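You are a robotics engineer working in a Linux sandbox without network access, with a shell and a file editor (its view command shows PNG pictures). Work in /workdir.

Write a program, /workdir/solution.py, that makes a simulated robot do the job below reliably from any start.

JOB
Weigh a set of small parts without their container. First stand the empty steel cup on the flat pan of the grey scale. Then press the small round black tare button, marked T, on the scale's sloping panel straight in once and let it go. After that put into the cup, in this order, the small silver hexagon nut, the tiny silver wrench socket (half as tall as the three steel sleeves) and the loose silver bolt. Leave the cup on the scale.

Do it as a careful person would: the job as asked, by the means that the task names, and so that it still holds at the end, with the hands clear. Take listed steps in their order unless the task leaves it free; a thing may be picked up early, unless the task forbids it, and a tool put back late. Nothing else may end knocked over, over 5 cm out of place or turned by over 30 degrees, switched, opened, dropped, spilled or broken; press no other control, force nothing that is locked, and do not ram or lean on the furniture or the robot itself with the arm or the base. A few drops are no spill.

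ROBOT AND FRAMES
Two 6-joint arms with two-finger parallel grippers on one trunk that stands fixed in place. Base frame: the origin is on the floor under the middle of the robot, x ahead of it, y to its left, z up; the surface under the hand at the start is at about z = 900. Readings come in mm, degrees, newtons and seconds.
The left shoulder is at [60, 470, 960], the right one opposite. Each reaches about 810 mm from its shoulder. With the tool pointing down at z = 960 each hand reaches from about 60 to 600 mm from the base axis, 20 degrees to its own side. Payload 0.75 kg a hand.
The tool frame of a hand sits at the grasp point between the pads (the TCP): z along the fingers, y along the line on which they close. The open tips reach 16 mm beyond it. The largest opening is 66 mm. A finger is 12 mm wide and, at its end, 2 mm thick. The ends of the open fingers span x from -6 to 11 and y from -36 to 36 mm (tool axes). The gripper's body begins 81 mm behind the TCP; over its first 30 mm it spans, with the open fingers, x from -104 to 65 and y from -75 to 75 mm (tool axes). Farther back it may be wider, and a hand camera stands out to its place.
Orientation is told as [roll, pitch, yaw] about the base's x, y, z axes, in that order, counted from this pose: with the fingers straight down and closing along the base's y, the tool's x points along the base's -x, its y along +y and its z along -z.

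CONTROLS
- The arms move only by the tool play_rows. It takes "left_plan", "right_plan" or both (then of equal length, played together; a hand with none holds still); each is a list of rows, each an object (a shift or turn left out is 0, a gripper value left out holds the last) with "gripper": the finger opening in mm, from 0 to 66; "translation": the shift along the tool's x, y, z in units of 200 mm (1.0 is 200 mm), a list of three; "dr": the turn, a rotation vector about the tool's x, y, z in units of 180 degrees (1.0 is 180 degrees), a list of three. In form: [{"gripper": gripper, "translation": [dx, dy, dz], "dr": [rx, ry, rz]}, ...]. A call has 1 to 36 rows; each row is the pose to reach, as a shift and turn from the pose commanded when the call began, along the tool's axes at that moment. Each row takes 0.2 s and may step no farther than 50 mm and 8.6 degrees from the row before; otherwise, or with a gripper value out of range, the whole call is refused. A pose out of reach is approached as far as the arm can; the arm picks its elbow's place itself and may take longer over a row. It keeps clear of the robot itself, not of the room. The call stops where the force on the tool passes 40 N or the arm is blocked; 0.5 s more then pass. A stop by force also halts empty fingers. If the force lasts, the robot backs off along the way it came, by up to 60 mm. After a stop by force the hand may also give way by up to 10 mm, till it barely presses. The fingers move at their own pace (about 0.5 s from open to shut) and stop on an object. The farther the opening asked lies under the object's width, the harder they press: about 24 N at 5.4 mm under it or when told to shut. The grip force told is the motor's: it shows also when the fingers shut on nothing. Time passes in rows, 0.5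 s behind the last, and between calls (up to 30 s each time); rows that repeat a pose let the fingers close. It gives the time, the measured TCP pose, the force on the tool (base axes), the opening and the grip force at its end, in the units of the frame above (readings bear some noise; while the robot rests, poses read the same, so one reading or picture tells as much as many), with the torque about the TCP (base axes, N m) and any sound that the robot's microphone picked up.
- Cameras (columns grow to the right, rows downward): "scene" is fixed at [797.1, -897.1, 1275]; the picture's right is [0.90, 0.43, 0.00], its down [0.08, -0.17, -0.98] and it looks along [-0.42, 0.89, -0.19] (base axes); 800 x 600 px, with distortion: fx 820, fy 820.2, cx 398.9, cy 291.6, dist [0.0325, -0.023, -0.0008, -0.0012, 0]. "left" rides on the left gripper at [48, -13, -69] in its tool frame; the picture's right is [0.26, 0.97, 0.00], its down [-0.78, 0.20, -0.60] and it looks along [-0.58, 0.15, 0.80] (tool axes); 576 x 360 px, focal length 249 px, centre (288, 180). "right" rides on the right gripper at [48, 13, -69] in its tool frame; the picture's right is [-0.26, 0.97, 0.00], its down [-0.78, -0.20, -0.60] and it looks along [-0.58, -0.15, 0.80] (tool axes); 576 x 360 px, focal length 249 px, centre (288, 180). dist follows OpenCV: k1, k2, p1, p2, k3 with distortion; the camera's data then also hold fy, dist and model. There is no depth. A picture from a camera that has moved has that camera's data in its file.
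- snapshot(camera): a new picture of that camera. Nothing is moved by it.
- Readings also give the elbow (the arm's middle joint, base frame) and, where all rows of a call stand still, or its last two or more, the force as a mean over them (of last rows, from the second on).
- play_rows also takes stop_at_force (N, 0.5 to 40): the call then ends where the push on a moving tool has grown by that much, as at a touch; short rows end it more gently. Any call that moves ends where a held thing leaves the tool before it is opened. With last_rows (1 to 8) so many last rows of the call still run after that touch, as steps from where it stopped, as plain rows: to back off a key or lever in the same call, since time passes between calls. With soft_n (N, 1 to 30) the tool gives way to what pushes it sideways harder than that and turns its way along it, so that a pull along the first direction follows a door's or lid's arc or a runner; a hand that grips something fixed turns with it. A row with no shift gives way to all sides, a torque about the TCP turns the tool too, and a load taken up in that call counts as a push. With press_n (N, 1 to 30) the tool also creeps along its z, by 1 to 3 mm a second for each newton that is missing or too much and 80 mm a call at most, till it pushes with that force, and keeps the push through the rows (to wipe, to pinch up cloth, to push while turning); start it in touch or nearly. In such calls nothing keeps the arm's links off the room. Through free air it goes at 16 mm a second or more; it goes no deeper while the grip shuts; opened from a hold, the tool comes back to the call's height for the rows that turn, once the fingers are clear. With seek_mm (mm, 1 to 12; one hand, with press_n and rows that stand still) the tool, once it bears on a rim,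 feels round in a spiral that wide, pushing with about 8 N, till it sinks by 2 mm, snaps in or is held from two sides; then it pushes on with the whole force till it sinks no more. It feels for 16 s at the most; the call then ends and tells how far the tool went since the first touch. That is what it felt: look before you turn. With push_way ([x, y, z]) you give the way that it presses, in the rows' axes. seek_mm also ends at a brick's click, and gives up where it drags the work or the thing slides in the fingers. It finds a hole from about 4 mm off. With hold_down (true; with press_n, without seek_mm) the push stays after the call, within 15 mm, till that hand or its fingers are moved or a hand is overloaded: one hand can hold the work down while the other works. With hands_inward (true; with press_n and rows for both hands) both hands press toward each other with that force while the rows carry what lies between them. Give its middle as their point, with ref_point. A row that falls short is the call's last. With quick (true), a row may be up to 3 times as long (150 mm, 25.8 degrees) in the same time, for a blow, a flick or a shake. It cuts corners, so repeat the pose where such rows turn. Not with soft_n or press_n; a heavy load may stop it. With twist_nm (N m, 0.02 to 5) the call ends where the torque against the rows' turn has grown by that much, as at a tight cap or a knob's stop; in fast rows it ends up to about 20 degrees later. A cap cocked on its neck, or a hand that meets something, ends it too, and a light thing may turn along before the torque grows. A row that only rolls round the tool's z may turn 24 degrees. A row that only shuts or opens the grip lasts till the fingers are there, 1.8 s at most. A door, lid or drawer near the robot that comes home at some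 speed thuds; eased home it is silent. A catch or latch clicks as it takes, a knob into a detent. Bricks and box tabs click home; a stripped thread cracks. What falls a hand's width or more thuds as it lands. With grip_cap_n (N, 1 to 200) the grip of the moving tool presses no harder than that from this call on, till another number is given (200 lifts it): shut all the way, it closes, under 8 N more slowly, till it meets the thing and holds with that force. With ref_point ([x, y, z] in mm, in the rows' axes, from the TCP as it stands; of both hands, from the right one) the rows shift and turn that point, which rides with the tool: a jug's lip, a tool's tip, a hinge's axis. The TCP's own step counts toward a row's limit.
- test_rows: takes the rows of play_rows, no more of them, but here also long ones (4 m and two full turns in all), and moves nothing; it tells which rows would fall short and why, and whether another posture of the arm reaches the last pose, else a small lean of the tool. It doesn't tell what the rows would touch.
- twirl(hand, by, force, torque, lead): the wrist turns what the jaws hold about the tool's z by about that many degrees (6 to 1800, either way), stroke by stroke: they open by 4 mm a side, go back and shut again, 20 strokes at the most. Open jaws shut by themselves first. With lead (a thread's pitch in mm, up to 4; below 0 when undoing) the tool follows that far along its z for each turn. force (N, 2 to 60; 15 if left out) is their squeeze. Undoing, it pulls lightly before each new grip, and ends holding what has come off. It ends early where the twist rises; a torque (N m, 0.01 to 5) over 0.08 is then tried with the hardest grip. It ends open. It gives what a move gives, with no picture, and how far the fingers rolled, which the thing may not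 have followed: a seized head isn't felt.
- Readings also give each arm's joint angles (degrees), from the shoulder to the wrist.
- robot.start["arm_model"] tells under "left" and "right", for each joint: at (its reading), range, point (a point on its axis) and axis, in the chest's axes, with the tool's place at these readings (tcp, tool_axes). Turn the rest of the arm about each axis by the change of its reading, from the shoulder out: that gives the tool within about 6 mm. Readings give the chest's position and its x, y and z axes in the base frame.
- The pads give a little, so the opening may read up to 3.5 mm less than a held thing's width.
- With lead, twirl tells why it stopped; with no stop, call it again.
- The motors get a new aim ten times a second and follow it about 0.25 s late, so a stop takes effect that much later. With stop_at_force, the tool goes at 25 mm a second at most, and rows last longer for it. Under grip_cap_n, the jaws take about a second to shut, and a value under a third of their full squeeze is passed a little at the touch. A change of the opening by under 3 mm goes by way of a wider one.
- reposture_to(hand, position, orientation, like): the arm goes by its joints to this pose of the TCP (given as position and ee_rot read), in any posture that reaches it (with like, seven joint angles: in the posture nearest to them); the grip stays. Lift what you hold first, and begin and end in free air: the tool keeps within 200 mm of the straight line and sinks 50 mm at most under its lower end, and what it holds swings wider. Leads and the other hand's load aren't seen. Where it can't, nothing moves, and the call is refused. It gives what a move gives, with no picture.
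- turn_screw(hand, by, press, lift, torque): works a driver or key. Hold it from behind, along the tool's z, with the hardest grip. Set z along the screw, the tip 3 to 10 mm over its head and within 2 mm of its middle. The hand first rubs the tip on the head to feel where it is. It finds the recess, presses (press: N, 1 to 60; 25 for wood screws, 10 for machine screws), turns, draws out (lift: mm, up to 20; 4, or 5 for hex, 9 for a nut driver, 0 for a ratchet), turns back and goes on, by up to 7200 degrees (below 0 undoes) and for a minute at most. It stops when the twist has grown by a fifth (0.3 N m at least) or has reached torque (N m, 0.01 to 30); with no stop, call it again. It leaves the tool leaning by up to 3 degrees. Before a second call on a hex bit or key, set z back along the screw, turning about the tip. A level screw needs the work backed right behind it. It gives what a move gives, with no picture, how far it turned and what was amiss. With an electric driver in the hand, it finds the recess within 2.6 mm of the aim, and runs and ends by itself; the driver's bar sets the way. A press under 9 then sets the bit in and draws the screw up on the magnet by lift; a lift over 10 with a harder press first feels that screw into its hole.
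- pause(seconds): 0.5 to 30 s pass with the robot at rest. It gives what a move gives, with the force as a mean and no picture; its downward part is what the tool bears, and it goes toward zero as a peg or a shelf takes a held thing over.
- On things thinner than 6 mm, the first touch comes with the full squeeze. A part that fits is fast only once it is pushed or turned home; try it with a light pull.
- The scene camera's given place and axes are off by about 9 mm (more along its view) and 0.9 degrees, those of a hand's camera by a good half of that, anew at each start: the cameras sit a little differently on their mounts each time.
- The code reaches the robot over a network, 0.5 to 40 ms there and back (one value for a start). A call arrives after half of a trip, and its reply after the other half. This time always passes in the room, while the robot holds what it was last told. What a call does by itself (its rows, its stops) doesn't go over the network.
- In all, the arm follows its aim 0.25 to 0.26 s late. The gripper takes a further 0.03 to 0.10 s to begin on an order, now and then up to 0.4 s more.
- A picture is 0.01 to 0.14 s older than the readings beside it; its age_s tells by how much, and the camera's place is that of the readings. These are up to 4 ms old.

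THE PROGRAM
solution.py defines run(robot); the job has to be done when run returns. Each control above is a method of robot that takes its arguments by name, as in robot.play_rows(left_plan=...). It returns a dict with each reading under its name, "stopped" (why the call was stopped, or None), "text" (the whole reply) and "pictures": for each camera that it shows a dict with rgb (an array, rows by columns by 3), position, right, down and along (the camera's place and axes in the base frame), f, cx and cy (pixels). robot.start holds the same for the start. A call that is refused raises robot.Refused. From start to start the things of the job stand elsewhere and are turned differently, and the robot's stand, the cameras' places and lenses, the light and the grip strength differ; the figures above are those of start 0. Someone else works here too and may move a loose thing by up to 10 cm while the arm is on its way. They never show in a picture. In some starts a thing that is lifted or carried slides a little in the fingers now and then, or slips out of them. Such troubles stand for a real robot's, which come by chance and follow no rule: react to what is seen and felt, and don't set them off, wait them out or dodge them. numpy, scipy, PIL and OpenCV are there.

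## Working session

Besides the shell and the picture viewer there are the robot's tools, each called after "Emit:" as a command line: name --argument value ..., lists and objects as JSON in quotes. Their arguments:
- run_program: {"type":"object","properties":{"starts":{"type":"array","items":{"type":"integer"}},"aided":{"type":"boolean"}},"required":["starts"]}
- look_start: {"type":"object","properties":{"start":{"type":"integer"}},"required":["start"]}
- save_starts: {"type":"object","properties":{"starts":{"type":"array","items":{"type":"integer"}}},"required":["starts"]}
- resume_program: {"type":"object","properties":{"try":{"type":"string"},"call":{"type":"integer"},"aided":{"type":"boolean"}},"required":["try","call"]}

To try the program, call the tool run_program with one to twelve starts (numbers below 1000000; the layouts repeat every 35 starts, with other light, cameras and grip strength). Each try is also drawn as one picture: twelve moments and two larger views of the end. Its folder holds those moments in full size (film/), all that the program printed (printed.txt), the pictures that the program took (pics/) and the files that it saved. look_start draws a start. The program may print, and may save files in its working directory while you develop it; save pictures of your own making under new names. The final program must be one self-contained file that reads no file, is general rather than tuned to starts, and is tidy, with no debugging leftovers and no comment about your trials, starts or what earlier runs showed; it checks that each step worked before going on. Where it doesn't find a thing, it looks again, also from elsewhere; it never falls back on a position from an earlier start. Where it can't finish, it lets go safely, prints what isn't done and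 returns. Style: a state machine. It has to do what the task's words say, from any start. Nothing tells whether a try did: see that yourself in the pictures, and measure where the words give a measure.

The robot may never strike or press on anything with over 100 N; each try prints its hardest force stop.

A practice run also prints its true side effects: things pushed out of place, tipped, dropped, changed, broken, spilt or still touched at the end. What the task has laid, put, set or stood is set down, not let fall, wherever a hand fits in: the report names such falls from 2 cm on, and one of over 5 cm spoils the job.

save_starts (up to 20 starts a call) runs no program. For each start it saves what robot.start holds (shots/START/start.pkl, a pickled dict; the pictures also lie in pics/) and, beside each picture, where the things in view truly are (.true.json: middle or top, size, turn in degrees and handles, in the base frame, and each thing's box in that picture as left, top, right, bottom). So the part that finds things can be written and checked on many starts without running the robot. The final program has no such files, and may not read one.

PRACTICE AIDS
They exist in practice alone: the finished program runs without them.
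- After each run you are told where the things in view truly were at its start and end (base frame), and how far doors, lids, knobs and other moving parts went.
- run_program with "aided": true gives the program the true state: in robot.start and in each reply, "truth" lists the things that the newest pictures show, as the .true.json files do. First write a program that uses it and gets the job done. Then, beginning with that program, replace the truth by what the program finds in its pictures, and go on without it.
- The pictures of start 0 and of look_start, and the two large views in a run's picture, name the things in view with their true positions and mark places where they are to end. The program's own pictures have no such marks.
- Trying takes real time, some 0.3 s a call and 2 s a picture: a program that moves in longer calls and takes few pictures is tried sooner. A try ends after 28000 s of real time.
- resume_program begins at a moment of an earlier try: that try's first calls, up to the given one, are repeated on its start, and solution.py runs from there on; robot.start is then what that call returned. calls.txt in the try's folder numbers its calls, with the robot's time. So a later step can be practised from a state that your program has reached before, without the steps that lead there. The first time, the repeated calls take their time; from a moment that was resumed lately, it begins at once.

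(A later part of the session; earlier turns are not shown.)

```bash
    fingers, part = (carried(points, poses, axes) - cup.spot[:3] for points in (fingers, load.points))

    def from_wall(points):
        return CUP_MOUTH + np.tan(np.radians(CUP_FLARE)) * np.minimum(points[..., 2], 0) - length(points[..., :2])

    room = np.minimum(np.maximum(from_wall(fingers), fingers[..., 2]).min(axis=1), from_wall(part).min(axis=1))
    costs = 0.02 * length(poses[:, 3:5]) + 0.002 * np.abs(poses[:, 5] - arm.goal[5]) - np.minimum(room, 5)
    if load.name == "socket":
        costs -= 0.25 * part.mean(axis=1)[:, :2] @ away
    if load.name == "bolt":
        along = axes @ load.axes[:, 2]
        costs -= np.sign(along[:, 2]) * (along[:, :2] @ away)
    trace("release", poses[costs.argmin()], "room", room[costs.argmin()], "part", part[costs.argmin()].mean(axis=0), (axes[costs.argmin()] @ load.axes)[:, 2])  # DEV
    return poses[costs.argmin()]
E
cat > src/g_job.py <<'E'


# --------------------------------------------------------------------------
# The job, as a state machine.
# --------------------------------------------------------------------------

STEPS = {"cup": "stand the cup on the pan", "button": "press the tare button", "nut": "put the nut into the cup",
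         "socket": "put the socket into the cup", "bolt": "put the bolt into the cup"}
CRUISE_Z = 1100.0
VIEWPOINTS = {"right": [(530, -170), (460, -40), (340, 0), (330, -170)],
              "left": [(340, 380), (310, 220), (310, 40), (440, 20), (520, 130), (450, 250)]}
SLANTED_VIEWPOINTS = [(430, 130), (290, 60), (290, 260)]
RELAY_PLACES = grid([330, 370, 410], [-20, 20])  # on the bench, where both arms reach
RELAY_COST, HOPELESS_COST = 35.0, 250.0
MOST_SETBACKS = 10


class State(Enum):
    SURVEY = auto()
    CHOOSE = auto()
    SEARCH = auto()
    APPROACH = auto()
    GRASP = auto()
    RELAY = auto()
    STAND_CUP = auto()
    TARE = auto()
    FILL = auto()
    CHECK = auto()
    RECOVER = auto()
    WITHDRAW = auto()
    DONE = auto()


class Job:
    """Each state is the method of its name, and gives the next state or raises a Setback."""

    def __init__(self, robot):
        self.robot = robot
        self.left, self.right = Arm(robot, "left"), Arm(robot, "right")
        self.world = World([self.left, self.right])
        self.arm = self.left
        self.todo, self.setbacks = list(STEPS), Counter()
        self.plan = self.load = self.last_seen = None
        self.zero = self.shown = None  # the display with the pan empty, and after the last step
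        self.clicked = False

    def run(self):
        state = State.SURVEY
        while state is not State.DONE:
            trace("=====", state, self.todo)  # DEV
            try:
                state = getattr(self, state.name.lower())()
            except (Setback, self.robot.Refused) as trouble:
                print(f"{state.name.lower()}: {trouble}")
                trace("Setback", trouble)  # DEV
                self.setbacks[len(self.todo)] += 1
                excess = self.setbacks[len(self.todo)] - MOST_SETBACKS
                state = State.RECOVER if excess < 0 else State.WITHDRAW if excess < 3 else State.DONE
        if self.todo:
            print("Not done: " + "; ".join(STEPS[name] for name in self.todo))

    # ---- shared moves ----

    def park(self):
        arm = self.arm
        arm.travel(np.r_[arm.shoulder[:2] + [250, 0], CRUISE_Z + 50, 15, 0, 60 * np.sign(arm.shoulder[1])], CRUISE_Z)

    def use(self, arm):
        """Only one arm is over the work at a time."""
        if arm is not self.arm:
            self.park()
            self.arm = arm
        return arm

    def look_from(self, arm, pose):
        self.use(arm).travel(pose, CRUISE_Z)
        if not self.load and arm.gap < OPEN - 2:
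            arm.grip(OPEN)
        return Look(arm)

    def look_down(self, arm, place, z=CRUISE_Z):
        return self.look_from(arm, np.r_[place, z, 30, 0, 160 * np.sign(arm.shoulder[1])])

    def read_display(self):
        axes = turn(2, self.world.scale[3]) @ turn(1, -60) @ FINGERS_DOWN
        place = self.world.from_scale(DISPLAY_X - 250, SCALE_COLUMN[0, 1], DISPLAY_Z - 80)
        return self.world.display(self.look_from(self.left, self.left.pose_of(place, axes)))

    def sweep(self, around, level):
        """Looks at a place, then at its surroundings, then at the rest of its level."""
        arm = min(self.world.arms, key=lambda arm: length(around - arm.shoulder[:2]) - 120 * (arm is self.arm))
        arm = self.left if level == PAN_Z else arm
        for shift in np.r_[[[0, 0]], polygon(80, 5)[1:, :2]]:
            place = around + shift - 40 * unit(around - arm.shoulder[:2])
            if outside(self.world.in_scale(np.r_[place, 0]), SCALE_COLUMN) > 90 and place[0] > 280:
                yield self.look_down(arm, place, max(level + 150, CRUISE_Z - 20))
        if level == BENCH_Z:
            for arm in sorted(self.world.arms, key=lambda other: other is not self.arm):
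                for place in VIEWPOINTS[arm.side]:
                    yield self.look_down(arm, place)

    def find(self, name, around, level):
        """Look for a thing, upright or tipped, till the looks are sure of it or are used up."""
        world, fits = self.world, []
        world.marks.pop(name, None)
        for look in self.sweep(around, level):
            fits += world.fits(UPRIGHT[name], [look], level)
            if name in TIPPED:
                fits += filter(world.is_new, world.fits(TIPPED[name], [look], level))
            if world.identify(fits, 1.3 * SURE):
                return True
        return world.identify(fits)

    def check_hold(self):
        if self.arm.gap < max(self.load.grip.width - 5, 0.5):
            raise Setback(f"the {self.load.name} is not in the fingers")

    def carry(self, pose):
        """Bring the load to a pose; to the pan it comes from the side, away from the button."""
        world, arm, stations = self.world, self.arm, [pose]
        here, there = world.in_scale(np.array([arm.goal[:3], pose[:3]]))
        if outside(there, SCALE_PAN) < 0 < outside(here, SCALE_PAN):
            side = SCALE_BODY[0, 1] + np.sign(here[1] - there[1]) * (SCALE_BODY[1, 1] + 50)
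            stations.insert(0, np.r_[world.from_scale(SCALE_PAN[0, 0] - 40, side, arm.goal[2]), pose[3:]])
        arm.move(*plan_carry(world, arm, self.load, stations))
        self.check_hold()

    def set_down(self, spots):
        """Stand the load at one of the spots, let go, and see that it is there."""
        world, arm, load = self.world, self.arm, self.load
        cost, _, pose = plan_setting(world, arm, load, spots)
        trace("setting", cost, pose)  # DEV
        if cost > HOPELESS_COST:
            raise Setback(f"there is no room to set the {load.name} down")
        self.carry(arm.backed(pose, 0, 24))
        Look(arm)  # DEV
        arm.close_in(arm.backed(pose, 0, 14))
        arm.move(arm.backed(pose, 0, -3), pace=4)
        self.check_hold()
        Look(arm)  # DEV
        arm.grip(load.grip.opening)
        axes, self.load = arm.axes(pose), None
        place, yaw = pose[:3] + axes @ load.mark, bearing(axes @ load.axes[:, 1]) - 90
        world.marks[load.name] = Mark(UPRIGHT[load.name], np.r_[place[:2], spots[0, 2], yaw])
        arm.move(arm.backed(pose, FAR_LOOK), pace=10)
        arm.grip(OPEN)
        self.confirm(load.name, 30)

    def confirm(self, name, radius):
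        """See from where the hand is that a thing is still about where it was marked."""
        if self.world.track(name, Look(self.arm), radius) is None:
            self.last_seen = self.world.marks.pop(name).spot[:2]
            raise Setback(f"the {name} is not where it was")

    # ---- states ----

    def survey(self):
        world = self.world
        if world.scale is None:
            shift = polygon(40 * bool(world.survey), 7)[self.setbacks.total() % 7, :2]
            looks = [self.look_down(arm, place + shift) for arm in (self.right, self.left)
                     for place in VIEWPOINTS[arm.side]]
            looks += [self.look_from(self.left, np.r_[place + shift, CRUISE_Z, 5, 0, 20])
                      for place in SLANTED_VIEWPOINTS]
            world.map_out(looks)
        self.zero = self.shown = self.read_display()
        self.last_seen = RELAY_PLACES.mean(axis=0)
        return State.CHOOSE

    def choose(self):
        if self.zero is None:
            return State.SURVEY
        if not self.todo:
            return State.WITHDRAW
        name = self.todo[0]
        if name == "button":
            return State.CHECK if self.clicked else State.TARE
        if self.load:
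            return State.RELAY if self.arm is self.right else State.STAND_CUP if name == "cup" else State.FILL
        return State.APPROACH if name in self.world.marks else State.SEARCH

    def search(self):
        """Find a thing that was moved or has fallen. The display tells whether it is on the pan."""
        name, world = self.todo[0], self.world
        near_pan = outside(world.in_scale(np.r_[self.last_seen, 0]), SCALE_PAN) < 40
        level = PAN_Z if near_pan and not same_text(self.read_display(), self.shown) else BENCH_Z
        if self.find(name, self.last_seen, level):
            return State.APPROACH
        if level == PAN_Z and name != "cup":
            return State.CHECK
        raise Setback(f"the {name} is not to be seen")

    def approach(self):
        """Bring the open fingers up to the thing, looking twice on the way."""
        name, world = self.todo[0], self.world
        plans = [plan_grasp(world, arm, world.marks[name]) for arm in world.arms]
        trace("plans", *[x for plan in plans for x in (plan.cost, plan.pose)])  # DEV
        plan = min(plans, key=lambda plan: plan.cost + RELAY_COST * (plan.arm is self.right))
        arm, grip, back = plan.arm, GRIPS[world.marks[name].shape], FAR_LOOK
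        for _ in range(6):
            if plan.cost > HOPELESS_COST:
                break
            if back == FAR_LOOK:
                self.use(arm).travel(arm.backed(plan.pose, FAR_LOOK), CRUISE_Z)
                arm.grip(OPEN)
            else:
                arm.grip(grip.opening)
                arm.close_in(arm.backed(plan.pose, 60), arm.backed(plan.pose, NEAR_LOOK))
            self.confirm(name, 20)
            earlier, plan = plan, plan_grasp(world, arm, world.marks[name], plan.pose)
            if plan.cost > HOPELESS_COST or length(plan.pose - earlier.pose) > 12:
                back = FAR_LOOK
            elif back == FAR_LOOK:
                back = NEAR_LOOK
            else:
                self.plan = plan
                return State.GRASP
        self.last_seen = world.marks.pop(name).spot[:2]
        raise Setback(f"the fingers find no way to the {name}")

    def grasp(self):
        name, arm, pose = self.todo[0], self.arm, self.plan.pose
        mark = self.world.marks[name]
        arm.close_in(arm.backed(pose, 26), arm.backed(pose, 9))
        arm.move(pose, pace=4)
        if arm.pose[2] - pose[2] > 7:
            raise Setback(f"the fingers are held up over the {name}")
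        arm.grip(0)
        if abs(arm.gap - GRIPS[mark.shape].width) > 5 or arm.gap < 0.5:
            raise Setback(f"the fingers did not close on the {name}")
        self.load = Load(mark, arm)
        Look(arm)  # DEV
        arm.move(arm.backed(pose, 4, 6), arm.backed(pose, 28, 6), pace=8)
        Look(arm)  # DEV
        self.check_hold()
        return State.CHOOSE

    def relay(self):
        """The right arm lays what it has fetched where the left one reaches it."""
        height = BENCH_Z + UPRIGHT[self.load.name].height
        turns = range(0, 360, 180 if self.load.name == "bolt" else 15)
        self.set_down(np.array([np.r_[place, height, self.left.outward(place) + yaw]
                                for place in RELAY_PLACES for yaw in turns]))
        return State.CHOOSE

    def stand_cup(self):
        place = self.world.from_scale(*(SCALE_PAN[0] - [40, 0]), PAN_Z + CUP.height)
        self.set_down(grid(*place[:, None], range(0, 360, 5)))
        return State.CHECK

    def tare(self):
        arm, world = self.left, self.world
        axes = BUTTON.axes(world.scale[3]) @ FINGERS_DOWN

        def before_button(distance):
            return arm.pose_of(world.marks["button"].spot[:3] - axes @ (FINGERTIP + distance * UP), axes)

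        far = world.track("button", self.look_from(arm, before_button(70)), 25)
        arm.close_in(before_button(28))
        if world.track("button", Look(arm), 15) is None and far is None:
            raise Setback("the button is not where it was")
        arm.grip(0)
        arm.close_in(before_button(18), before_button(9))
        stroke = 7 + min(2 * self.setbacks[len(self.todo)], 8)
        try:
            arm.move(*[before_button(-stroke)] * 3, before_button(12), pace=3)
        finally:
            self.clicked = "click" in arm.heard
        arm.move(before_button(50))
        return State.CHECK

    def fill(self):
        """Lower the part into the cup and let go of it just over the floor."""
        arm, world, load = self.left, self.world, self.load
        pose = plan_release(world, arm, load)
        over = arm.backed(np.r_[world.marks["cup"].spot[:3], 20, 0, pose[5]], 80)
        self.carry(over)
        expected = world.marks["cup"].spot[:2].copy()
        if world.track("cup", Look(arm), 30) is None:
            raise Setback("the cup is not where it was")
        pose[:2] += world.marks["cup"].spot[:2] - expected
        arm.move(arm.backed(pose, 0, 62))
        arm.close_in(arm.backed(pose, 0, 52), arm.backed(pose, 0, 44), arm.backed(pose, 0, 24))
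        arm.move(pose, pace=4)
        self.check_hold()
        if arm.pose[2] - pose[2] > 12:
            raise Setback(f"the {load.name} does not go into the cup")
        Look(arm)  # DEV
        arm.grip(arm.gap + 7)
        self.load, self.last_seen = None, pose[:2]
        del world.marks[load.name]
        arm.move(arm.backed(pose, 8, 12), pace=5)
        arm.grip(load.grip.width + 14)
        arm.move(arm.backed(pose, 15, 45), over, pace=10)
        arm.grip(OPEN)
        world.marks["cup"] = Mark(CUP, world.marks["cup"].spot)
        world.track("cup", Look(arm), 30)
        return State.CHECK

    def check(self):
        """Each step shows on the display: the tare brings back its zero, all else changes it."""
        name, text = self.todo[0], self.read_display()
        if same_text(text, self.shown) or same_text(text, self.zero) != (name == "button"):
            raise Setback(f"the display does not bear out the step: {STEPS[name]}")
        self.shown = text
        self.todo.pop(0)
        return State.CHOOSE

    def recover(self):
        """Take stock of the grip and draw the hand back."""
        arm = self.arm
        if self.load and arm.gap < 0.5:
            del self.world.marks[self.load.name]
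            self.load, self.last_seen = None, arm.pose[:2]
        elif not self.load and 0.5 < arm.gap < 25:
            arm.grip(arm.gap + 10)
        arm.move(arm.backed(arm.goal, 20, 15), pace=8)
        return State.CHOOSE

    def withdraw(self):
        if self.load:
            self.relay()
        self.park()
        return State.DONE


def run(robot):
    Job(robot).run()
E
python3 - <<'E'
s=open('/workdir/dev/hooks.py').read()
a=s.index('def heard'); b=s.index('def trace_look')
s=s[:a]+'''def trace_call(arm, r):
    _N[0] += 1
    if r['stopped'] or r.get('heard'): trace('  EVENT call', _N[0], 't', r['time'], 'at', arm.pose, 'gap', arm.gap, (r['stopped'] or '')[:70], r.get('heard', ''))
def trace_move(arm, poses, r):
    _MOVES.append(dict(n=_N[0], side=arm.side, aim=arm.aim, wanted=arm.wanted, slack=arm.slack, joints=arm.joints, trim=arm.trim, reply={k: v for k, v in r.items() if k != 'truth'}, rows=len(poses), err=arm.pose - poses[-1], goal=poses[-1], tag=_STATE[0]))
    trace(' ', _N[0], arm.side[0], len(poses), poses[-1], 'err', arm.pose - poses[-1], 'F', np.array(r[arm.side + '_ft_force']).round(), 'gap', arm.gap, 't', r['time'])
def trace_display(look, g):
    J = _Im.new('RGB', (130, 130)); J.paste(_Im.fromarray(np.uint8(g)).resize((130, 66)), (0, 30)); _Dr.Draw(J).text((2, 1), '%d %s' % (look.index, _STATE[0]), fill=(255, 255, 0)); _CROPS.append(J)
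'''+s[b:]
s=s.replace("            _TR[n] = v\n","            _TR[n] = v\n            p, A = forward(look.joints + look.arm.offsets, look.arm.shoulder)\n            if look.gap < 22 and length(t['centre'] - p) < 60 and n == _STATE[0].split()[-1]: ch.append('INHAND %s' % ((t['centre'] - p) @ A))\n")
a=s.index('def trace_groups'); b=s.index('def trace_fit')
s=s[:a]+'''def trace_groups(groups):
    if not groups: return trace('groups none')
    shape = groups[0][1][0].shape
    trace('groups', shape.name, *['%.2f%s %s %s |' % (e, ' TIPPED' * (g[0].shape in TIPPED.values()), g[0].spot.round(), ','.join('%d:%.2f' % (f.look.index, f.match) for f in g[:3])) for e, g in groups[:4 if shape is SLEEVE else 2]], 'true', _TR.get(shape.name, [''])[0])
    _crop(groups[0][1][0].look, shape, groups[0][1][0].spot, 'ev %.2f' % groups[0][0])
'''+s[b:]
open('/workdir/dev/hooks.py','w').write(s)
E
./build.sh; cat > t12.py <<'E'
from lk import *
T=[]
for run,idx,b in (('7:2',[19,23,30,37,44],[346.6,340.8]),):
    w=World([]); w.scale=np.r_[b,966,0]
    T=[w.display(looks(run)[i]) for i in idx]
    m=12; print(np.array([[cv2.matchTemplate(a,b[m:-m,m:-m],cv2.TM_CCOEFF_NORMED).max()*100 for a in T] for b in T]))
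E
python3 t12.py; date
```

```text
1189 k.py
[[100.   63.1  91.1  94.   97.9]
 [ 63.1 100.   63.5  64.1  61.3]
 [ 91.1  63.5 100.   91.   90.4]
 [ 94.   64.1  91.  100.   94.6]
 [ 97.9  61.3  90.4  94.6 100. ]]
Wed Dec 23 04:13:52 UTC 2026
```

Emit:
run_program --starts '[22,8,25]' --aided true

```text
start 22: the program ran to its end; ended at 303 s after 162 calls; force stops 0; side effects: none; picture: runs/009_start22/film.png
truly, at the start (base frame, mm): steel cup middle [516.0, 190.0, 925.0], turned -8.0 degrees; parts scale pan top [560.0, 450.0, 1005.0], turned -90.0 degrees; parts scale tare button middle [396.0, 390.0, 964.0], slid to -0.0 (shut 0.0, open 2.0); nut middle [505.0, 260.0, 904.0], turned 3.0 degrees; socket middle [402.0, 85.0, 914.0], turned 12.0 degrees; bolt middle [503.0, 23.0, 909.0], turned -159.0 degrees; parts scale middle [540.0, 450.0, 1110.0], turned -90.0 degrees; vee block middle [625.0, -380.0, 944.0], turned -86.0 degrees; setup block middle [615.0, -625.0, 934.0], turned 2.0 degrees
truly, at the end (base frame, mm): steel cup middle [525.0, 449.0, 1030.0], turned 29.0 degrees; parts scale pan top [560.0, 450.0, 1005.0], turned -90.0 degrees; bolt middle [521.0, 448.0, 1037.0], turned -7.0 degrees; parts scale middle [540.0, 450.0, 1110.0], turned -90.0 degrees; hand brush middle [389.0, 750.0, 939.0], turned 0.0 degrees; vee block middle [625.0, -380.0, 944.0], turned -86.0 degrees; setup block middle [615.0, -625.0, 934.0], turned 2.0 degrees; vee block middle [610.0, -225.0, 922.0], turned -2.0 degrees
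truly, parts that move: parts scale tare button slides from 0 (shut) to 2 (open) mm: -0 at the start, -0 to -0 on the way, -0 at the end; left bench drawer slides from 0 (shut) to 360 (open) mm: 0 at the start, 0 to 0 on the way, 0 at the end; press ram slides from 0 (shut) to 40 (open) mm: 0 at the start, 0 to 0 on the way, 0 at the end; ink pad lid turns from 0 (shut) to 175 (open) degrees: -0 at the start, -0 to -0 on the way, -0 at the end; wire wheel turns from 0 (shut) to 360 (open) degrees: 0 at the start, 0 to 0 on the way, 0 at the end

start 8: the program ran to its end; ended at 452 s after 247 calls; force stops 0; side effects: none; picture: runs/009_start8/film.png
truly, at the start (base frame, mm): steel cup middle [465.0, -55.0, 925.0], turned 0.0 degrees; parts scale pan top [510.0, 300.0, 1005.0], turned -90.0 degrees; parts scale tare button middle [346.0, 240.0, 964.0], slid to -0.0 (shut 0.0, open 2.0); nut middle [321.0, -5.0, 904.0], turned 171.0 degrees; socket middle [391.0, -5.0, 914.0], turned -110.0 degrees; bolt middle [431.0, -181.0, 909.0], turned 167.0 degrees; parts scale middle [490.0, 300.0, 1110.0], turned -90.0 degrees; cracked sleeve middle [548.0, -160.0, 927.0], turned -50.0 degrees; steel sleeve middle [555.0, -220.0, 927.0], turned -70.0 degrees; steel sleeve middle [550.0, -280.0, 927.0], turned -90.0 degrees
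truly, at the end (base frame, mm): steel cup middle [474.0, 294.0, 1030.0], turned 24.0 degrees; parts scale pan top [510.0, 300.0, 1005.0], turned -90.0 degrees; parts scale tare button middle [346.0, 240.0, 964.0], slid to -0.0 (shut 0.0, open 2.0); hand brush middle [339.0, 600.0, 939.0], turned 0.0 degrees; parts scale middle [490.0, 300.0, 1110.0], turned -90.0 degrees; vee block middle [560.0, -375.0, 922.0], turned -2.0 degrees; wire wheel deburrer plug middle [600.0, 637.0, 985.0], turned 0.0 degrees; steel sleeve middle [550.0, -280.0, 927.0], turned -90.0 degrees; steel sleeve middle [555.0, -220.0, 927.0], turned -70.0 degrees; wire wheel deburrer cord middle [682.0, 555.0, 908.0]
truly, parts that move: parts scale tare button slides from 0 (shut) to 2 (open) mm: -0 at the start, -0 to -0 on the way, -0 at the end; left bench drawer slides from 0 (shut) to 360 (open) mm: 0 at the start, 0 to 0 on the way, 0 at the end; ink pad lid turns from 0 (shut) to 175 (open) degrees: -0 at the start, -0 to -0 on the way, -0 at the end; deburrer power button slides from 0 (shut) to 4 (open) mm: -0 at the start, -0 to -0 on the way, -0 at the end
grasp: stopped in row 9 (right hand): the held thing left the tool; the commanded pose is now the measured one
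grasp: the bolt is not in the fingers
recover: stopped in row 2 (right hand): the held thing left the tool; the commanded pose is now the measured one
relay: stopped in row 8 (right hand): the held thing left the tool; the commanded pose is now the measured one

start 25: the program ran to its end; ended at 322 s after 166 calls; force stops 0; side effects: none; picture: runs/009_start25/film.png
truly, at the start (base frame, mm): steel cup middle [539.0, 41.0, 925.0], turned -101.0 degrees; parts scale pan top [610.0, 400.0, 1005.0], turned -90.0 degrees; parts scale tare button middle [446.0, 340.0, 964.0], slid to -0.0 (shut 0.0, open 2.0); nut middle [404.0, 24.0, 904.0], turned 6.0 degrees; socket middle [439.0, 90.0, 914.0], turned 94.0 degrees; bolt middle [460.0, 14.0, 909.0], turned -74.0 degrees; parts scale middle [590.0, 400.0, 1110.0], turned -90.0 degrees; vee block middle [675.0, -430.0, 944.0], turned -86.0 degrees
truly, at the end (base frame, mm): steel cup middle [574.0, 395.0, 1030.0], turned -66.0 degrees; parts scale pan top [610.0, 400.0, 1005.0], turned -90.0 degrees; parts scale tare button middle [446.0, 340.0, 964.0], slid to -0.0 (shut 0.0, open 2.0); socket middle [591.0, 384.0, 1031.0], turned 63.0 degrees; parts scale middle [590.0, 400.0, 1110.0], turned -90.0 degrees; vee block middle [675.0, -430.0, 944.0], turned -86.0 degrees
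truly, parts that move: parts scale tare button slides from 0 (shut) to 2 (open) mm: -0 at the start, -0 to -0 on the way, -0 at the end; left bench drawer slides from 0 (shut) to 360 (open) mm: 0 at the start, 0 to 0 on the way, 0 at the end; ink pad lid turns from 0 (shut) to 175 (open) degrees: -0 at the start, -0 to -0 on the way, -0 at the end; wire wheel turns from 0 (shut) to 360 (open) degrees: 0 at the start, 0 to 0 on the way, 0 at the end; deburrer power button slides from 0 (shut) to 4 (open) mm: -0 at the start, -0 to -0 on the way, -0 at the end
```

```bash
cd /workdir && ls && wc -l src/*.py dev/*.py && cat src/a_head.py src/b_kin.py src/d_arm.py
```

```text
__pycache__
all.txt
build.sh
cal.pkl
crops.py
dev
fing.py
fing2.py
k.py
lk.py
mont.py
mounts.pkl
pics
runs
shots
snaps.py
solution.py
src
start0
t1.py
t10.py
t11.py
t12.py
t2.py
t3.py
t4.py
t5.py
t6.py
t7.py
t8.py
t9.py
tl.py
tr.sh
vt.py
    9 src/a_head.py
   72 src/b_kin.py
  275 src/c_vision.py
  164 src/d_arm.py
  207 src/e_world.py
  159 src/f_plan.py
  328 src/g_job.py
   98 dev/arm0.py
   31 dev/base.py
   26 dev/e1.py
   18 dev/e2.py
   37 dev/e3.py
   52 dev/hooks.py
   22 dev/kin.py
   12 dev/kin2.py
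 1510 total
"""Weigh a nut, a socket and a bolt in a steel cup that is first tared on the scale."""

from collections import Counter, namedtuple
from enum import Enum, auto

import cv2
import numpy as np
from scipy.optimize import least_squares
from scipy.spatial.transform import Rotation


# --------------------------------------------------------------------------
# Geometry and the arm's kinematics (mm, degrees).
# --------------------------------------------------------------------------

UPPER_ARM, FOREARM, HAND = 305.9, 300.0, 199.7
WRIST_REACH = 585.0
UP = np.array([0.0, 0, 1])
FLANGE = np.array([[0.0, 0, 1], [0, 1, 0], [-1, 0, 0]])
FINGERS_DOWN = np.diag([-1.0, 1, -1])


def turn(axis, degrees):
    """Rotation matrices about the x, y or z axis (0, 1, 2)."""
    angle = np.radians(degrees)
    i, j = (axis + 1) % 3, (axis + 2) % 3
    matrix = np.zeros(np.shape(angle) + (3, 3))
    matrix[..., axis, axis] = 1
    matrix[..., i, i] = matrix[..., j, j] = np.cos(angle)
    matrix[..., j, i] = np.sin(angle)
    matrix[..., i, j] = -np.sin(angle)
    return matrix


def transposed(matrices):
    return np.swapaxes(matrices, -1, -2)


def length(vectors):
    return np.linalg.norm(vectors, axis=-1)


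def unit(vectors):
    return vectors / length(vectors)[..., None]


def grid(*values):
    """All combinations of the values, one a row."""
    return np.stack(np.meshgrid(*values, indexing="ij"), -1).reshape(-1, len(values)).astype(float)


def wrap(degrees, period=360.0):
    return (degrees + period / 2) % period - period / 2


def bearing(vectors):
    return np.degrees(np.arctan2(vectors[..., 1], vectors[..., 0]))


def forward(joints, shoulder):
    """Places and axes of the tool for sets of six joint angles."""
    waist, lift, bend, roll, pitch, twist = np.moveaxis(joints, -1, 0)
    upper = turn(2, waist) @ turn(1, lift)
    fore = upper @ turn(1, bend)
    hand = fore @ turn(0, roll) @ turn(1, pitch) @ turn(0, twist)
    return shoulder + (UPPER_ARM * upper + FOREARM * fore + HAND * hand)[..., 0], hand @ FLANGE


def inverse(place, axes, shoulder):
    """Joint angles, elbow up, for places and axes of the tool."""
    wrist = place - HAND * axes[..., 2] - shoulder
    span = length(wrist)
    bend = np.arccos(np.clip((span**2 - UPPER_ARM**2 - FOREARM**2) / (2 * UPPER_ARM * FOREARM), -1, 1))
    rise = np.arcsin(wrist[..., 2] / span) + np.arctan2(FOREARM * np.sin(bend), UPPER_ARM + FOREARM * np.cos(bend))
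    fore = turn(2, bearing(wrist)) @ turn(1, np.degrees(bend - rise))
    rest = transposed(fore) @ axes @ FLANGE.T
    return np.degrees(np.stack([
        np.radians(bearing(wrist)), -rise, bend,
        np.arctan2(rest[..., 1, 0], -rest[..., 2, 0]),
        np.arccos(np.clip(rest[..., 0, 0], -1, 1)),
        np.arctan2(rest[..., 0, 1], rest[..., 0, 2])], -1))


# --------------------------------------------------------------------------
# Moving. A pose is [x, y, z, lean, sway, twist]: where the TCP truly is, how
# the fingers lean away from the shoulder and to the left, and their turn.
# --------------------------------------------------------------------------

OPEN = 66.0
STICKING = np.array([0.1, 0.25, 0.45, 0.2, 0.22, 0.12])  # degrees by which friction holds each joint back
STICKING_PER_MM = np.array([0, 0.0018, 0, 0, 0, 0])  # and how that grows with the reach
SAG = 0.03  # mm that the tool sinks for each mm of reach
TRIM_GAIN = np.array([0.8, 0.8, 0.8, 0.3, 0.3, 0.3])


class Setback(Exception):
    """A step did not work."""


class Arm:
    """One arm, with what is learnt about its joints' zero offsets and its camera's mount."""

    def __init__(self, robot, side):
        self.robot, self.side = robot, side
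        start = robot.start
        self.shoulder = np.add(start["chest position"], start["arm_model"][side]["point"][1])
        self.offsets = np.zeros(6)
        self.read(start)
        self.start_afresh()
        hand = np.sign(self.shoulder[1])
        self.told_mount = np.array([47.8, -12.7 * hand, -69.85]), turn(2, 90 - 14.85 * hand) @ turn(0, -36.64)
        self.mount = fit_mount(start["pictures"][side], self.told_mount, OPEN)

    def read(self, reply):
        roll, pitch, yaw = reply[self.side + "_ee_rot"]
        axes = turn(2, yaw) @ turn(1, pitch) @ turn(0, roll) @ FINGERS_DOWN
        self.joints = inverse(np.array(reply[self.side + "_position"]), axes, self.shoulder)
        self.gap = reply[self.side + "_finger_gap"]
        self.heard = str(reply.get("heard"))
        self.reply = reply  # DEV

    def start_afresh(self):
        """Take the measured joints for the goal, the trimmed course to it, and the motors' aim."""
        self.wanted = self.course = self.aim = self.joints
        self.slack, self.trim = np.zeros((2, 6))

    def outward(self, places):
        return bearing(places[..., :2] - self.shoulder[:2])

    def axes(self, poses):
        lean, sway, twist = np.moveaxis(poses[..., 3:], -1, 0)
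        return turn(2, self.outward(poses)) @ turn(1, -lean) @ turn(0, sway) @ turn(2, twist) @ FINGERS_DOWN

    def pose_of(self, places, axes):
        turns = Rotation.from_matrix(turn(2, -self.outward(places)) @ axes @ FINGERS_DOWN)
        return np.concatenate([places, turns.as_euler("YXZ", degrees=True) * [-1, 1, 1]], axis=-1)

    def joints_for(self, poses):
        return inverse(poses[..., :3], self.axes(poses), self.shoulder) - self.offsets

    @property
    def pose(self):
        return self.pose_of(*forward(self.joints + self.offsets, self.shoulder))

    @property
    def goal(self):
        return self.pose_of(*forward(self.wanted + self.offsets, self.shoulder))

    def backed(self, poses, distance, rise=0.0):
        """The poses drawn back along the fingers, and raised."""
        axes = self.axes(poses)
        return self.pose_of(poses[..., :3] - distance * axes[..., 2] + [0, 0, rise], axes)

    def overreach(self, poses):
        """The level shift by which each pose lies beyond the arm's reach."""
        wrist = poses[..., :3] - HAND * self.axes(poses)[..., 2] - self.shoulder
        excess = length(wrist[..., :2]) - np.sqrt(WRIST_REACH**2 - wrist[..., 2]**2)
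        return np.maximum(excess, 0)[..., None] * unit(wrist[..., :2])

    def drawn_in(self, poses):
        return np.concatenate([poses[..., :2] - self.overreach(poses), poses[..., 2:]], axis=-1)

    def reaches(self, poses):
        """Whether the poses are in reach, with the wrist away from its limits and from being straight."""
        turns = np.c_[self.joints_for(poses)[:, 3:] - [0, 70, 0], poses[:, 5]]
        return (length(self.overreach(poses)) == 0) & (np.abs(turns) < [70, 50, 168, 168]).all(axis=1)

    def path(self, stations, pace):
        """Poses along straight lines from the last goal through the stations."""
        poses, last = [], self.goal
        for station in stations:
            change = station - last
            swing = abs(wrap(self.outward(station) - self.outward(last)) + change[5]) + length(change[3:5])
            count = int(np.ceil(max(length(change[:3]) / pace, swing / 6.0, 1)))
            poses += list(np.linspace(last, station, count + 1)[1:])
            last = station
        return self.drawn_in(np.array(poses))

    def play(self, aims):
        origin, frame = forward(self.aim, self.shoulder)
        rows = [{"translation": ((place - origin) @ frame / 200).tolist(),
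                 "dr": (Rotation.from_matrix(frame.T @ axes).as_rotvec() / np.pi).tolist()}
                for place, axes in zip(*forward(np.array(aims), self.shoulder))]
        reply = self.robot.play_rows(**{self.side + "_plan": rows})
        self.read(reply)
        self.aim = aims[-1]
        trace_call(self, reply)  # DEV
        if reply["stopped"]:
            self.start_afresh()
            raise Setback(reply["stopped"])

    def move(self, *stations, pace=25.0):
        """Go through the stations, aiming past the joints' friction and the arm's sag."""
        poses, aims = self.path(stations, pace), []
        for pose in poses:
            reach = length(pose[:2] - self.shoulder[:2])
            course = self.joints_for(pose + self.trim + [0, 0, SAG * (reach - 270), 0, 0, 0])
            slack = np.clip(self.slack + (course - self.course) / 0.08, -1, 1)
            lead = slack * (STICKING + STICKING_PER_MM * reach)
            if np.abs(slack - self.slack) @ STICKING > 0.3:
                aims.append(self.course + lead)
            aims.append(course + lead)
            self.course, self.slack = course, slack
        aims.append(aims[-1])
        for first in range(0, len(aims), 36):
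            self.play(aims[first:first + 36])
        self.wanted = self.joints_for(poses[-1])
        trace_move(self, poses, self.reply)  # DEV

    def travel(self, pose, height):
        """Go up to a height that clears everything, across, and down to the pose."""
        here, there = self.goal, pose.copy()
        here[2], there[2] = max(here[2], height), max(there[2], height)
        self.move(self.drawn_in(here), self.drawn_in(there), pose)

    def close_in(self, *stations):
        """Stop at each station, in free air, and trim the aim by what the tool has missed it."""
        for station in stations:
            self.move(station, pace=10)
            self.trim = self.trim + np.clip(self.goal - self.pose, -6, 6) * TRIM_GAIN

    def grip(self, gap):
        reply = self.robot.play_rows(**{self.side + "_plan": [{"gripper": float(min(gap, OPEN))}]})
        self.read(reply)
        trace_call(self, reply)  # DEV
        trace("grip", gap, "->", self.gap, self.reply[self.side + "_finger_force"], "err", self.pose - self.goal)  # DEV
        if reply["stopped"]:
            self.start_afresh()


class Look:
    """A picture from an arm's camera, with the joint readings at which it was taken."""

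    def __init__(self, arm):
        reply = arm.robot.snapshot(camera=arm.side)
        self.arm, self.picture = arm, reply["pictures"][arm.side]
        axes = np.transpose([self.picture[name] for name in ("right", "down", "along")]) @ arm.told_mount[1].T
        self.joints = inverse(self.picture["position"] - axes @ arm.told_mount[0], axes, arm.shoulder)
        self.free = free_pixels(self.picture, arm.mount, arm.gap)
        trace_look(self, reply)  # DEV

    def view(self):
        """The picture as seen from where the camera is now known to have been."""
        place, axes = forward(self.joints + self.arm.offsets, self.arm.shoulder)
        return View(self.picture, place + axes @ self.arm.mount[0], axes @ self.arm.mount[1], self.free)
```

```bash
cd /workdir && cat src/g_job.py
```

```text
# --------------------------------------------------------------------------
# The job, as a state machine.
# --------------------------------------------------------------------------

STEPS = {"cup": "stand the cup on the pan", "button": "press the tare button", "nut": "put the nut into the cup",
         "socket": "put the socket into the cup", "bolt": "put the bolt into the cup"}
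CRUISE_Z = 1100.0
VIEWPOINTS = {"right": [(530, -170), (460, -40), (340, 0), (330, -170)],
              "left": [(340, 380), (310, 220), (310, 40), (440, 20), (520, 130), (450, 250)]}
SLANTED_VIEWPOINTS = [(430, 130), (290, 60), (290, 260)]
RELAY_PLACES = grid([330, 370, 410], [-20, 20])  # on the bench, where both arms reach
RELAY_COST, HOPELESS_COST = 35.0, 250.0
MOST_SETBACKS = 10


class State(Enum):
    SURVEY = auto()
    CHOOSE = auto()
    SEARCH = auto()
    APPROACH = auto()
    GRASP = auto()
    RELAY = auto()
    STAND_CUP = auto()
    TARE = auto()
    FILL = auto()
    CHECK = auto()
    RECOVER = auto()
    WITHDRAW = auto()
    DONE = auto()


class Job:
    """Each state is the method of its name, and gives the next state or raises a Setback."""

    def __init__(self, robot):
        self.robot = robot
        self.left, self.right = Arm(robot, "left"), Arm(robot, "right")
        self.world = World([self.left, self.right])
        self.arm = self.left
        self.todo, self.setbacks = list(STEPS), Counter()
        self.plan = self.load = self.last_seen = None
        self.zero = self.shown = None  # the display with the pan empty, and after the last step
        self.clicked = False

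    def run(self):
        state = State.SURVEY
        while state is not State.DONE:
            trace("=====", state, self.todo)  # DEV
            try:
                state = getattr(self, state.name.lower())()
            except (Setback, self.robot.Refused) as trouble:
                print(f"{state.name.lower()}: {trouble}")
                trace("Setback", trouble)  # DEV
                self.setbacks[len(self.todo)] += 1
                excess = self.setbacks[len(self.todo)] - MOST_SETBACKS
                state = State.RECOVER if excess < 0 else State.WITHDRAW if excess < 3 else State.DONE
        if self.todo:
            print("Not done: " + "; ".join(STEPS[name] for name in self.todo))

    # ---- shared moves ----

    def park(self):
        arm = self.arm
        arm.travel(np.r_[arm.shoulder[:2] + [250, 0], CRUISE_Z + 50, 15, 0, 60 * np.sign(arm.shoulder[1])], CRUISE_Z)

    def use(self, arm):
        """Only one arm is over the work at a time."""
        if arm is not self.arm:
            self.park()
            self.arm = arm
        return arm

    def look_from(self, arm, pose):
        self.use(arm).travel(pose, CRUISE_Z)
        if not self.load and arm.gap < OPEN - 2:
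            arm.grip(OPEN)
        return Look(arm)

    def look_down(self, arm, place, z=CRUISE_Z):
        return self.look_from(arm, np.r_[place, z, 30, 0, 160 * np.sign(arm.shoulder[1])])

    def read_display(self):
        axes = turn(2, self.world.scale[3]) @ turn(1, -60) @ FINGERS_DOWN
        place = self.world.from_scale(DISPLAY_X - 250, SCALE_COLUMN[0, 1], DISPLAY_Z - 80)
        return self.world.display(self.look_from(self.left, self.left.pose_of(place, axes)))

    def sweep(self, around, level):
        """Looks at a place, then at its surroundings, then at the rest of its level."""
        arm = min(self.world.arms, key=lambda arm: length(around - arm.shoulder[:2]) - 120 * (arm is self.arm))
        arm = self.left if level == PAN_Z else arm
        for shift in np.r_[[[0, 0]], polygon(80, 5)[1:, :2]]:
            place = around + shift - 40 * unit(around - arm.shoulder[:2])
            if outside(self.world.in_scale(np.r_[place, 0]), SCALE_COLUMN) > 90 and place[0] > 280:
                yield self.look_down(arm, place, max(level + 150, CRUISE_Z - 20))
        if level == BENCH_Z:
            for arm in sorted(self.world.arms, key=lambda other: other is not self.arm):
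                for place in VIEWPOINTS[arm.side]:
                    yield self.look_down(arm, place)

    def find(self, name, around, level):
        """Look for a thing, upright or tipped, till the looks are sure of it or are used up."""
        world, fits = self.world, []
        world.marks.pop(name, None)
        for look in self.sweep(around, level):
            fits += world.fits(UPRIGHT[name], [look], level)
            if name in TIPPED:
                fits += filter(world.is_new, world.fits(TIPPED[name], [look], level))
            if world.identify(fits, 1.3 * SURE):
                return True
        return world.identify(fits)

    def check_hold(self):
        if self.arm.gap < max(self.load.grip.width - 5, 0.5):
            raise Setback(f"the {self.load.name} is not in the fingers")

    def carry(self, pose):
        """Bring the load to a pose; to the pan it comes from the side, away from the button."""
        world, arm, stations = self.world, self.arm, [pose]
        here, there = world.in_scale(np.array([arm.goal[:3], pose[:3]]))
        if outside(there, SCALE_PAN) < 0 < outside(here, SCALE_PAN):
            side = SCALE_BODY[0, 1] + np.sign(here[1] - there[1]) * (SCALE_BODY[1, 1] + 50)
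            stations.insert(0, np.r_[world.from_scale(SCALE_PAN[0, 0] - 40, side, arm.goal[2]), pose[3:]])
        arm.move(*plan_carry(world, arm, self.load, stations))
        self.check_hold()

    def set_down(self, spots):
        """Stand the load at one of the spots, let go, and see that it is there."""
        world, arm, load = self.world, self.arm, self.load
        cost, _, pose = plan_setting(world, arm, load, spots)
        trace("setting", cost, pose)  # DEV
        if cost > HOPELESS_COST:
            raise Setback(f"there is no room to set the {load.name} down")
        self.carry(arm.backed(pose, 0, 24))
        Look(arm)  # DEV
        arm.close_in(arm.backed(pose, 0, 14))
        arm.move(arm.backed(pose, 0, -3), pace=4)
        self.check_hold()
        Look(arm)  # DEV
        arm.grip(load.grip.opening)
        axes, self.load = arm.axes(pose), None
        place, yaw = pose[:3] + axes @ load.mark, bearing(axes @ load.axes[:, 1]) - 90
        world.marks[load.name] = Mark(UPRIGHT[load.name], np.r_[place[:2], spots[0, 2], yaw])
        arm.move(arm.backed(pose, FAR_LOOK), pace=10)
        arm.grip(OPEN)
        self.confirm(load.name, 30)

    def confirm(self, name, radius):
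        """See from where the hand is that a thing is still about where it was marked."""
        if self.world.track(name, Look(self.arm), radius) is None:
            self.last_seen = self.world.marks.pop(name).spot[:2]
            raise Setback(f"the {name} is not where it was")

    # ---- states ----

    def survey(self):
        world = self.world
        if world.scale is None:
            shift = polygon(40 * bool(world.survey), 7)[self.setbacks.total() % 7, :2]
            looks = [self.look_down(arm, place + shift) for arm in (self.right, self.left)
                     for place in VIEWPOINTS[arm.side]]
            looks += [self.look_from(self.left, np.r_[place + shift, CRUISE_Z, 5, 0, 20])
                      for place in SLANTED_VIEWPOINTS]
            world.map_out(looks)
        self.zero = self.shown = self.read_display()
        self.last_seen = RELAY_PLACES.mean(axis=0)
        return State.CHOOSE

    def choose(self):
        if self.zero is None:
            return State.SURVEY
        if not self.todo:
            return State.WITHDRAW
        name = self.todo[0]
        if name == "button":
            return State.CHECK if self.clicked else State.TARE
        if self.load:
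            return State.RELAY if self.arm is self.right else State.STAND_CUP if name == "cup" else State.FILL
        return State.APPROACH if name in self.world.marks else State.SEARCH

    def search(self):
        """Find a thing that was moved or has fallen. The display tells whether it is on the pan."""
        name, world = self.todo[0], self.world
        near_pan = outside(world.in_scale(np.r_[self.last_seen, 0]), SCALE_PAN) < 40
        level = PAN_Z if near_pan and not same_text(self.read_display(), self.shown) else BENCH_Z
        if self.find(name, self.last_seen, level):
            return State.APPROACH
        if level == PAN_Z and name != "cup":
            return State.CHECK
        raise Setback(f"the {name} is not to be seen")

    def approach(self):
        """Bring the open fingers up to the thing, looking twice on the way."""
        name, world = self.todo[0], self.world
        plans = [plan_grasp(world, arm, world.marks[name]) for arm in world.arms]
        trace("plans", *[x for plan in plans for x in (plan.cost, plan.pose)])  # DEV
        plan = min(plans, key=lambda plan: plan.cost + RELAY_COST * (plan.arm is self.right))
        arm, grip, back = plan.arm, GRIPS[world.marks[name].shape], FAR_LOOK
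        for _ in range(6):
            if plan.cost > HOPELESS_COST:
                break
            if back == FAR_LOOK:
                self.use(arm).travel(arm.backed(plan.pose, FAR_LOOK), CRUISE_Z)
                arm.grip(OPEN)
            else:
                arm.grip(grip.opening)
                arm.close_in(arm.backed(plan.pose, 60), arm.backed(plan.pose, NEAR_LOOK))
            self.confirm(name, 20)
            earlier, plan = plan, plan_grasp(world, arm, world.marks[name], plan.pose)
            if plan.cost > HOPELESS_COST or length(plan.pose - earlier.pose) > 12:
                back = FAR_LOOK
            elif back == FAR_LOOK:
                back = NEAR_LOOK
            else:
                self.plan = plan
                return State.GRASP
        self.last_seen = world.marks.pop(name).spot[:2]
        raise Setback(f"the fingers find no way to the {name}")

    def grasp(self):
        name, arm, pose = self.todo[0], self.arm, self.plan.pose
        mark = self.world.marks[name]
        arm.close_in(arm.backed(pose, 26), arm.backed(pose, 9))
        arm.move(pose, pace=4)
        if arm.pose[2] - pose[2] > 7:
            raise Setback(f"the fingers are held up over the {name}")
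        arm.grip(0)
        if abs(arm.gap - GRIPS[mark.shape].width) > 5 or arm.gap < 0.5:
            raise Setback(f"the fingers did not close on the {name}")
        self.load = Load(mark, arm)
        Look(arm)  # DEV
        arm.move(arm.backed(pose, 4, 6), arm.backed(pose, 28, 6), pace=8)
        Look(arm)  # DEV
        self.check_hold()
        return State.CHOOSE

    def relay(self):
        """The right arm lays what it has fetched where the left one reaches it."""
        height = BENCH_Z + UPRIGHT[self.load.name].height
        turns = range(0, 360, 180 if self.load.name == "bolt" else 15)
        self.set_down(np.array([np.r_[place, height, self.left.outward(place) + yaw]
                                for place in RELAY_PLACES for yaw in turns]))
        return State.CHOOSE

    def stand_cup(self):
        place = self.world.from_scale(*(SCALE_PAN[0] - [40, 0]), PAN_Z + CUP.height)
        self.set_down(grid(*place[:, None], range(0, 360, 5)))
        return State.CHECK

    def tare(self):
        arm, world = self.left, self.world
        axes = BUTTON.axes(world.scale[3]) @ FINGERS_DOWN

        def before_button(distance):
            return arm.pose_of(world.marks["button"].spot[:3] - axes @ (FINGERTIP + distance * UP), axes)

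        far = world.track("button", self.look_from(arm, before_button(70)), 25)
        arm.close_in(before_button(28))
        if world.track("button", Look(arm), 15) is None and far is None:
            raise Setback("the button is not where it was")
        arm.grip(0)
        arm.close_in(before_button(18), before_button(9))
        stroke = 7 + min(2 * self.setbacks[len(self.todo)], 8)
        try:
            arm.move(*[before_button(-stroke)] * 3, before_button(12), pace=3)
        finally:
            self.clicked = "click" in arm.heard
        arm.move(before_button(50))
        return State.CHECK

    def fill(self):
        """Lower the part into the cup and let go of it just over the floor."""
        arm, world, load = self.left, self.world, self.load
        pose = plan_release(world, arm, load)
        over = arm.backed(np.r_[world.marks["cup"].spot[:3], 20, 0, pose[5]], 80)
        self.carry(over)
        expected = world.marks["cup"].spot[:2].copy()
        if world.track("cup", Look(arm), 30) is None:
            raise Setback("the cup is not where it was")
        pose[:2] += world.marks["cup"].spot[:2] - expected
        arm.move(arm.backed(pose, 0, 62))
        arm.close_in(arm.backed(pose, 0, 52), arm.backed(pose, 0, 44), arm.backed(pose, 0, 24))
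        arm.move(pose, pace=4)
        self.check_hold()
        if arm.pose[2] - pose[2] > 12:
            raise Setback(f"the {load.name} does not go into the cup")
        Look(arm)  # DEV
        arm.grip(arm.gap + 7)
        self.load, self.last_seen = None, pose[:2]
        del world.marks[load.name]
        arm.move(arm.backed(pose, 8, 12), pace=5)
        arm.grip(load.grip.width + 14)
        arm.move(arm.backed(pose, 15, 45), over, pace=10)
        arm.grip(OPEN)
        world.marks["cup"] = Mark(CUP, world.marks["cup"].spot)
        world.track("cup", Look(arm), 30)
        return State.CHECK

    def check(self):
        """Each step shows on the display: the tare brings back its zero, all else changes it."""
        name, text = self.todo[0], self.read_display()
        if same_text(text, self.shown) or same_text(text, self.zero) != (name == "button"):
            raise Setback(f"the display does not bear out the step: {STEPS[name]}")
        self.shown = text
        self.todo.pop(0)
        return State.CHOOSE

    def recover(self):
        """Take stock of the grip and draw the hand back."""
        arm = self.arm
        if self.load and arm.gap < 0.5:
            del self.world.marks[self.load.name]
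            self.load, self.last_seen = None, arm.pose[:2]
        elif not self.load and 0.5 < arm.gap < 25:
            arm.grip(arm.gap + 10)
        arm.move(arm.backed(arm.goal, 20, 15), pace=8)
        return State.CHOOSE

    def withdraw(self):
        if self.load:
            self.relay()
        self.park()
        return State.DONE


def run(robot):
    Job(robot).run()
```

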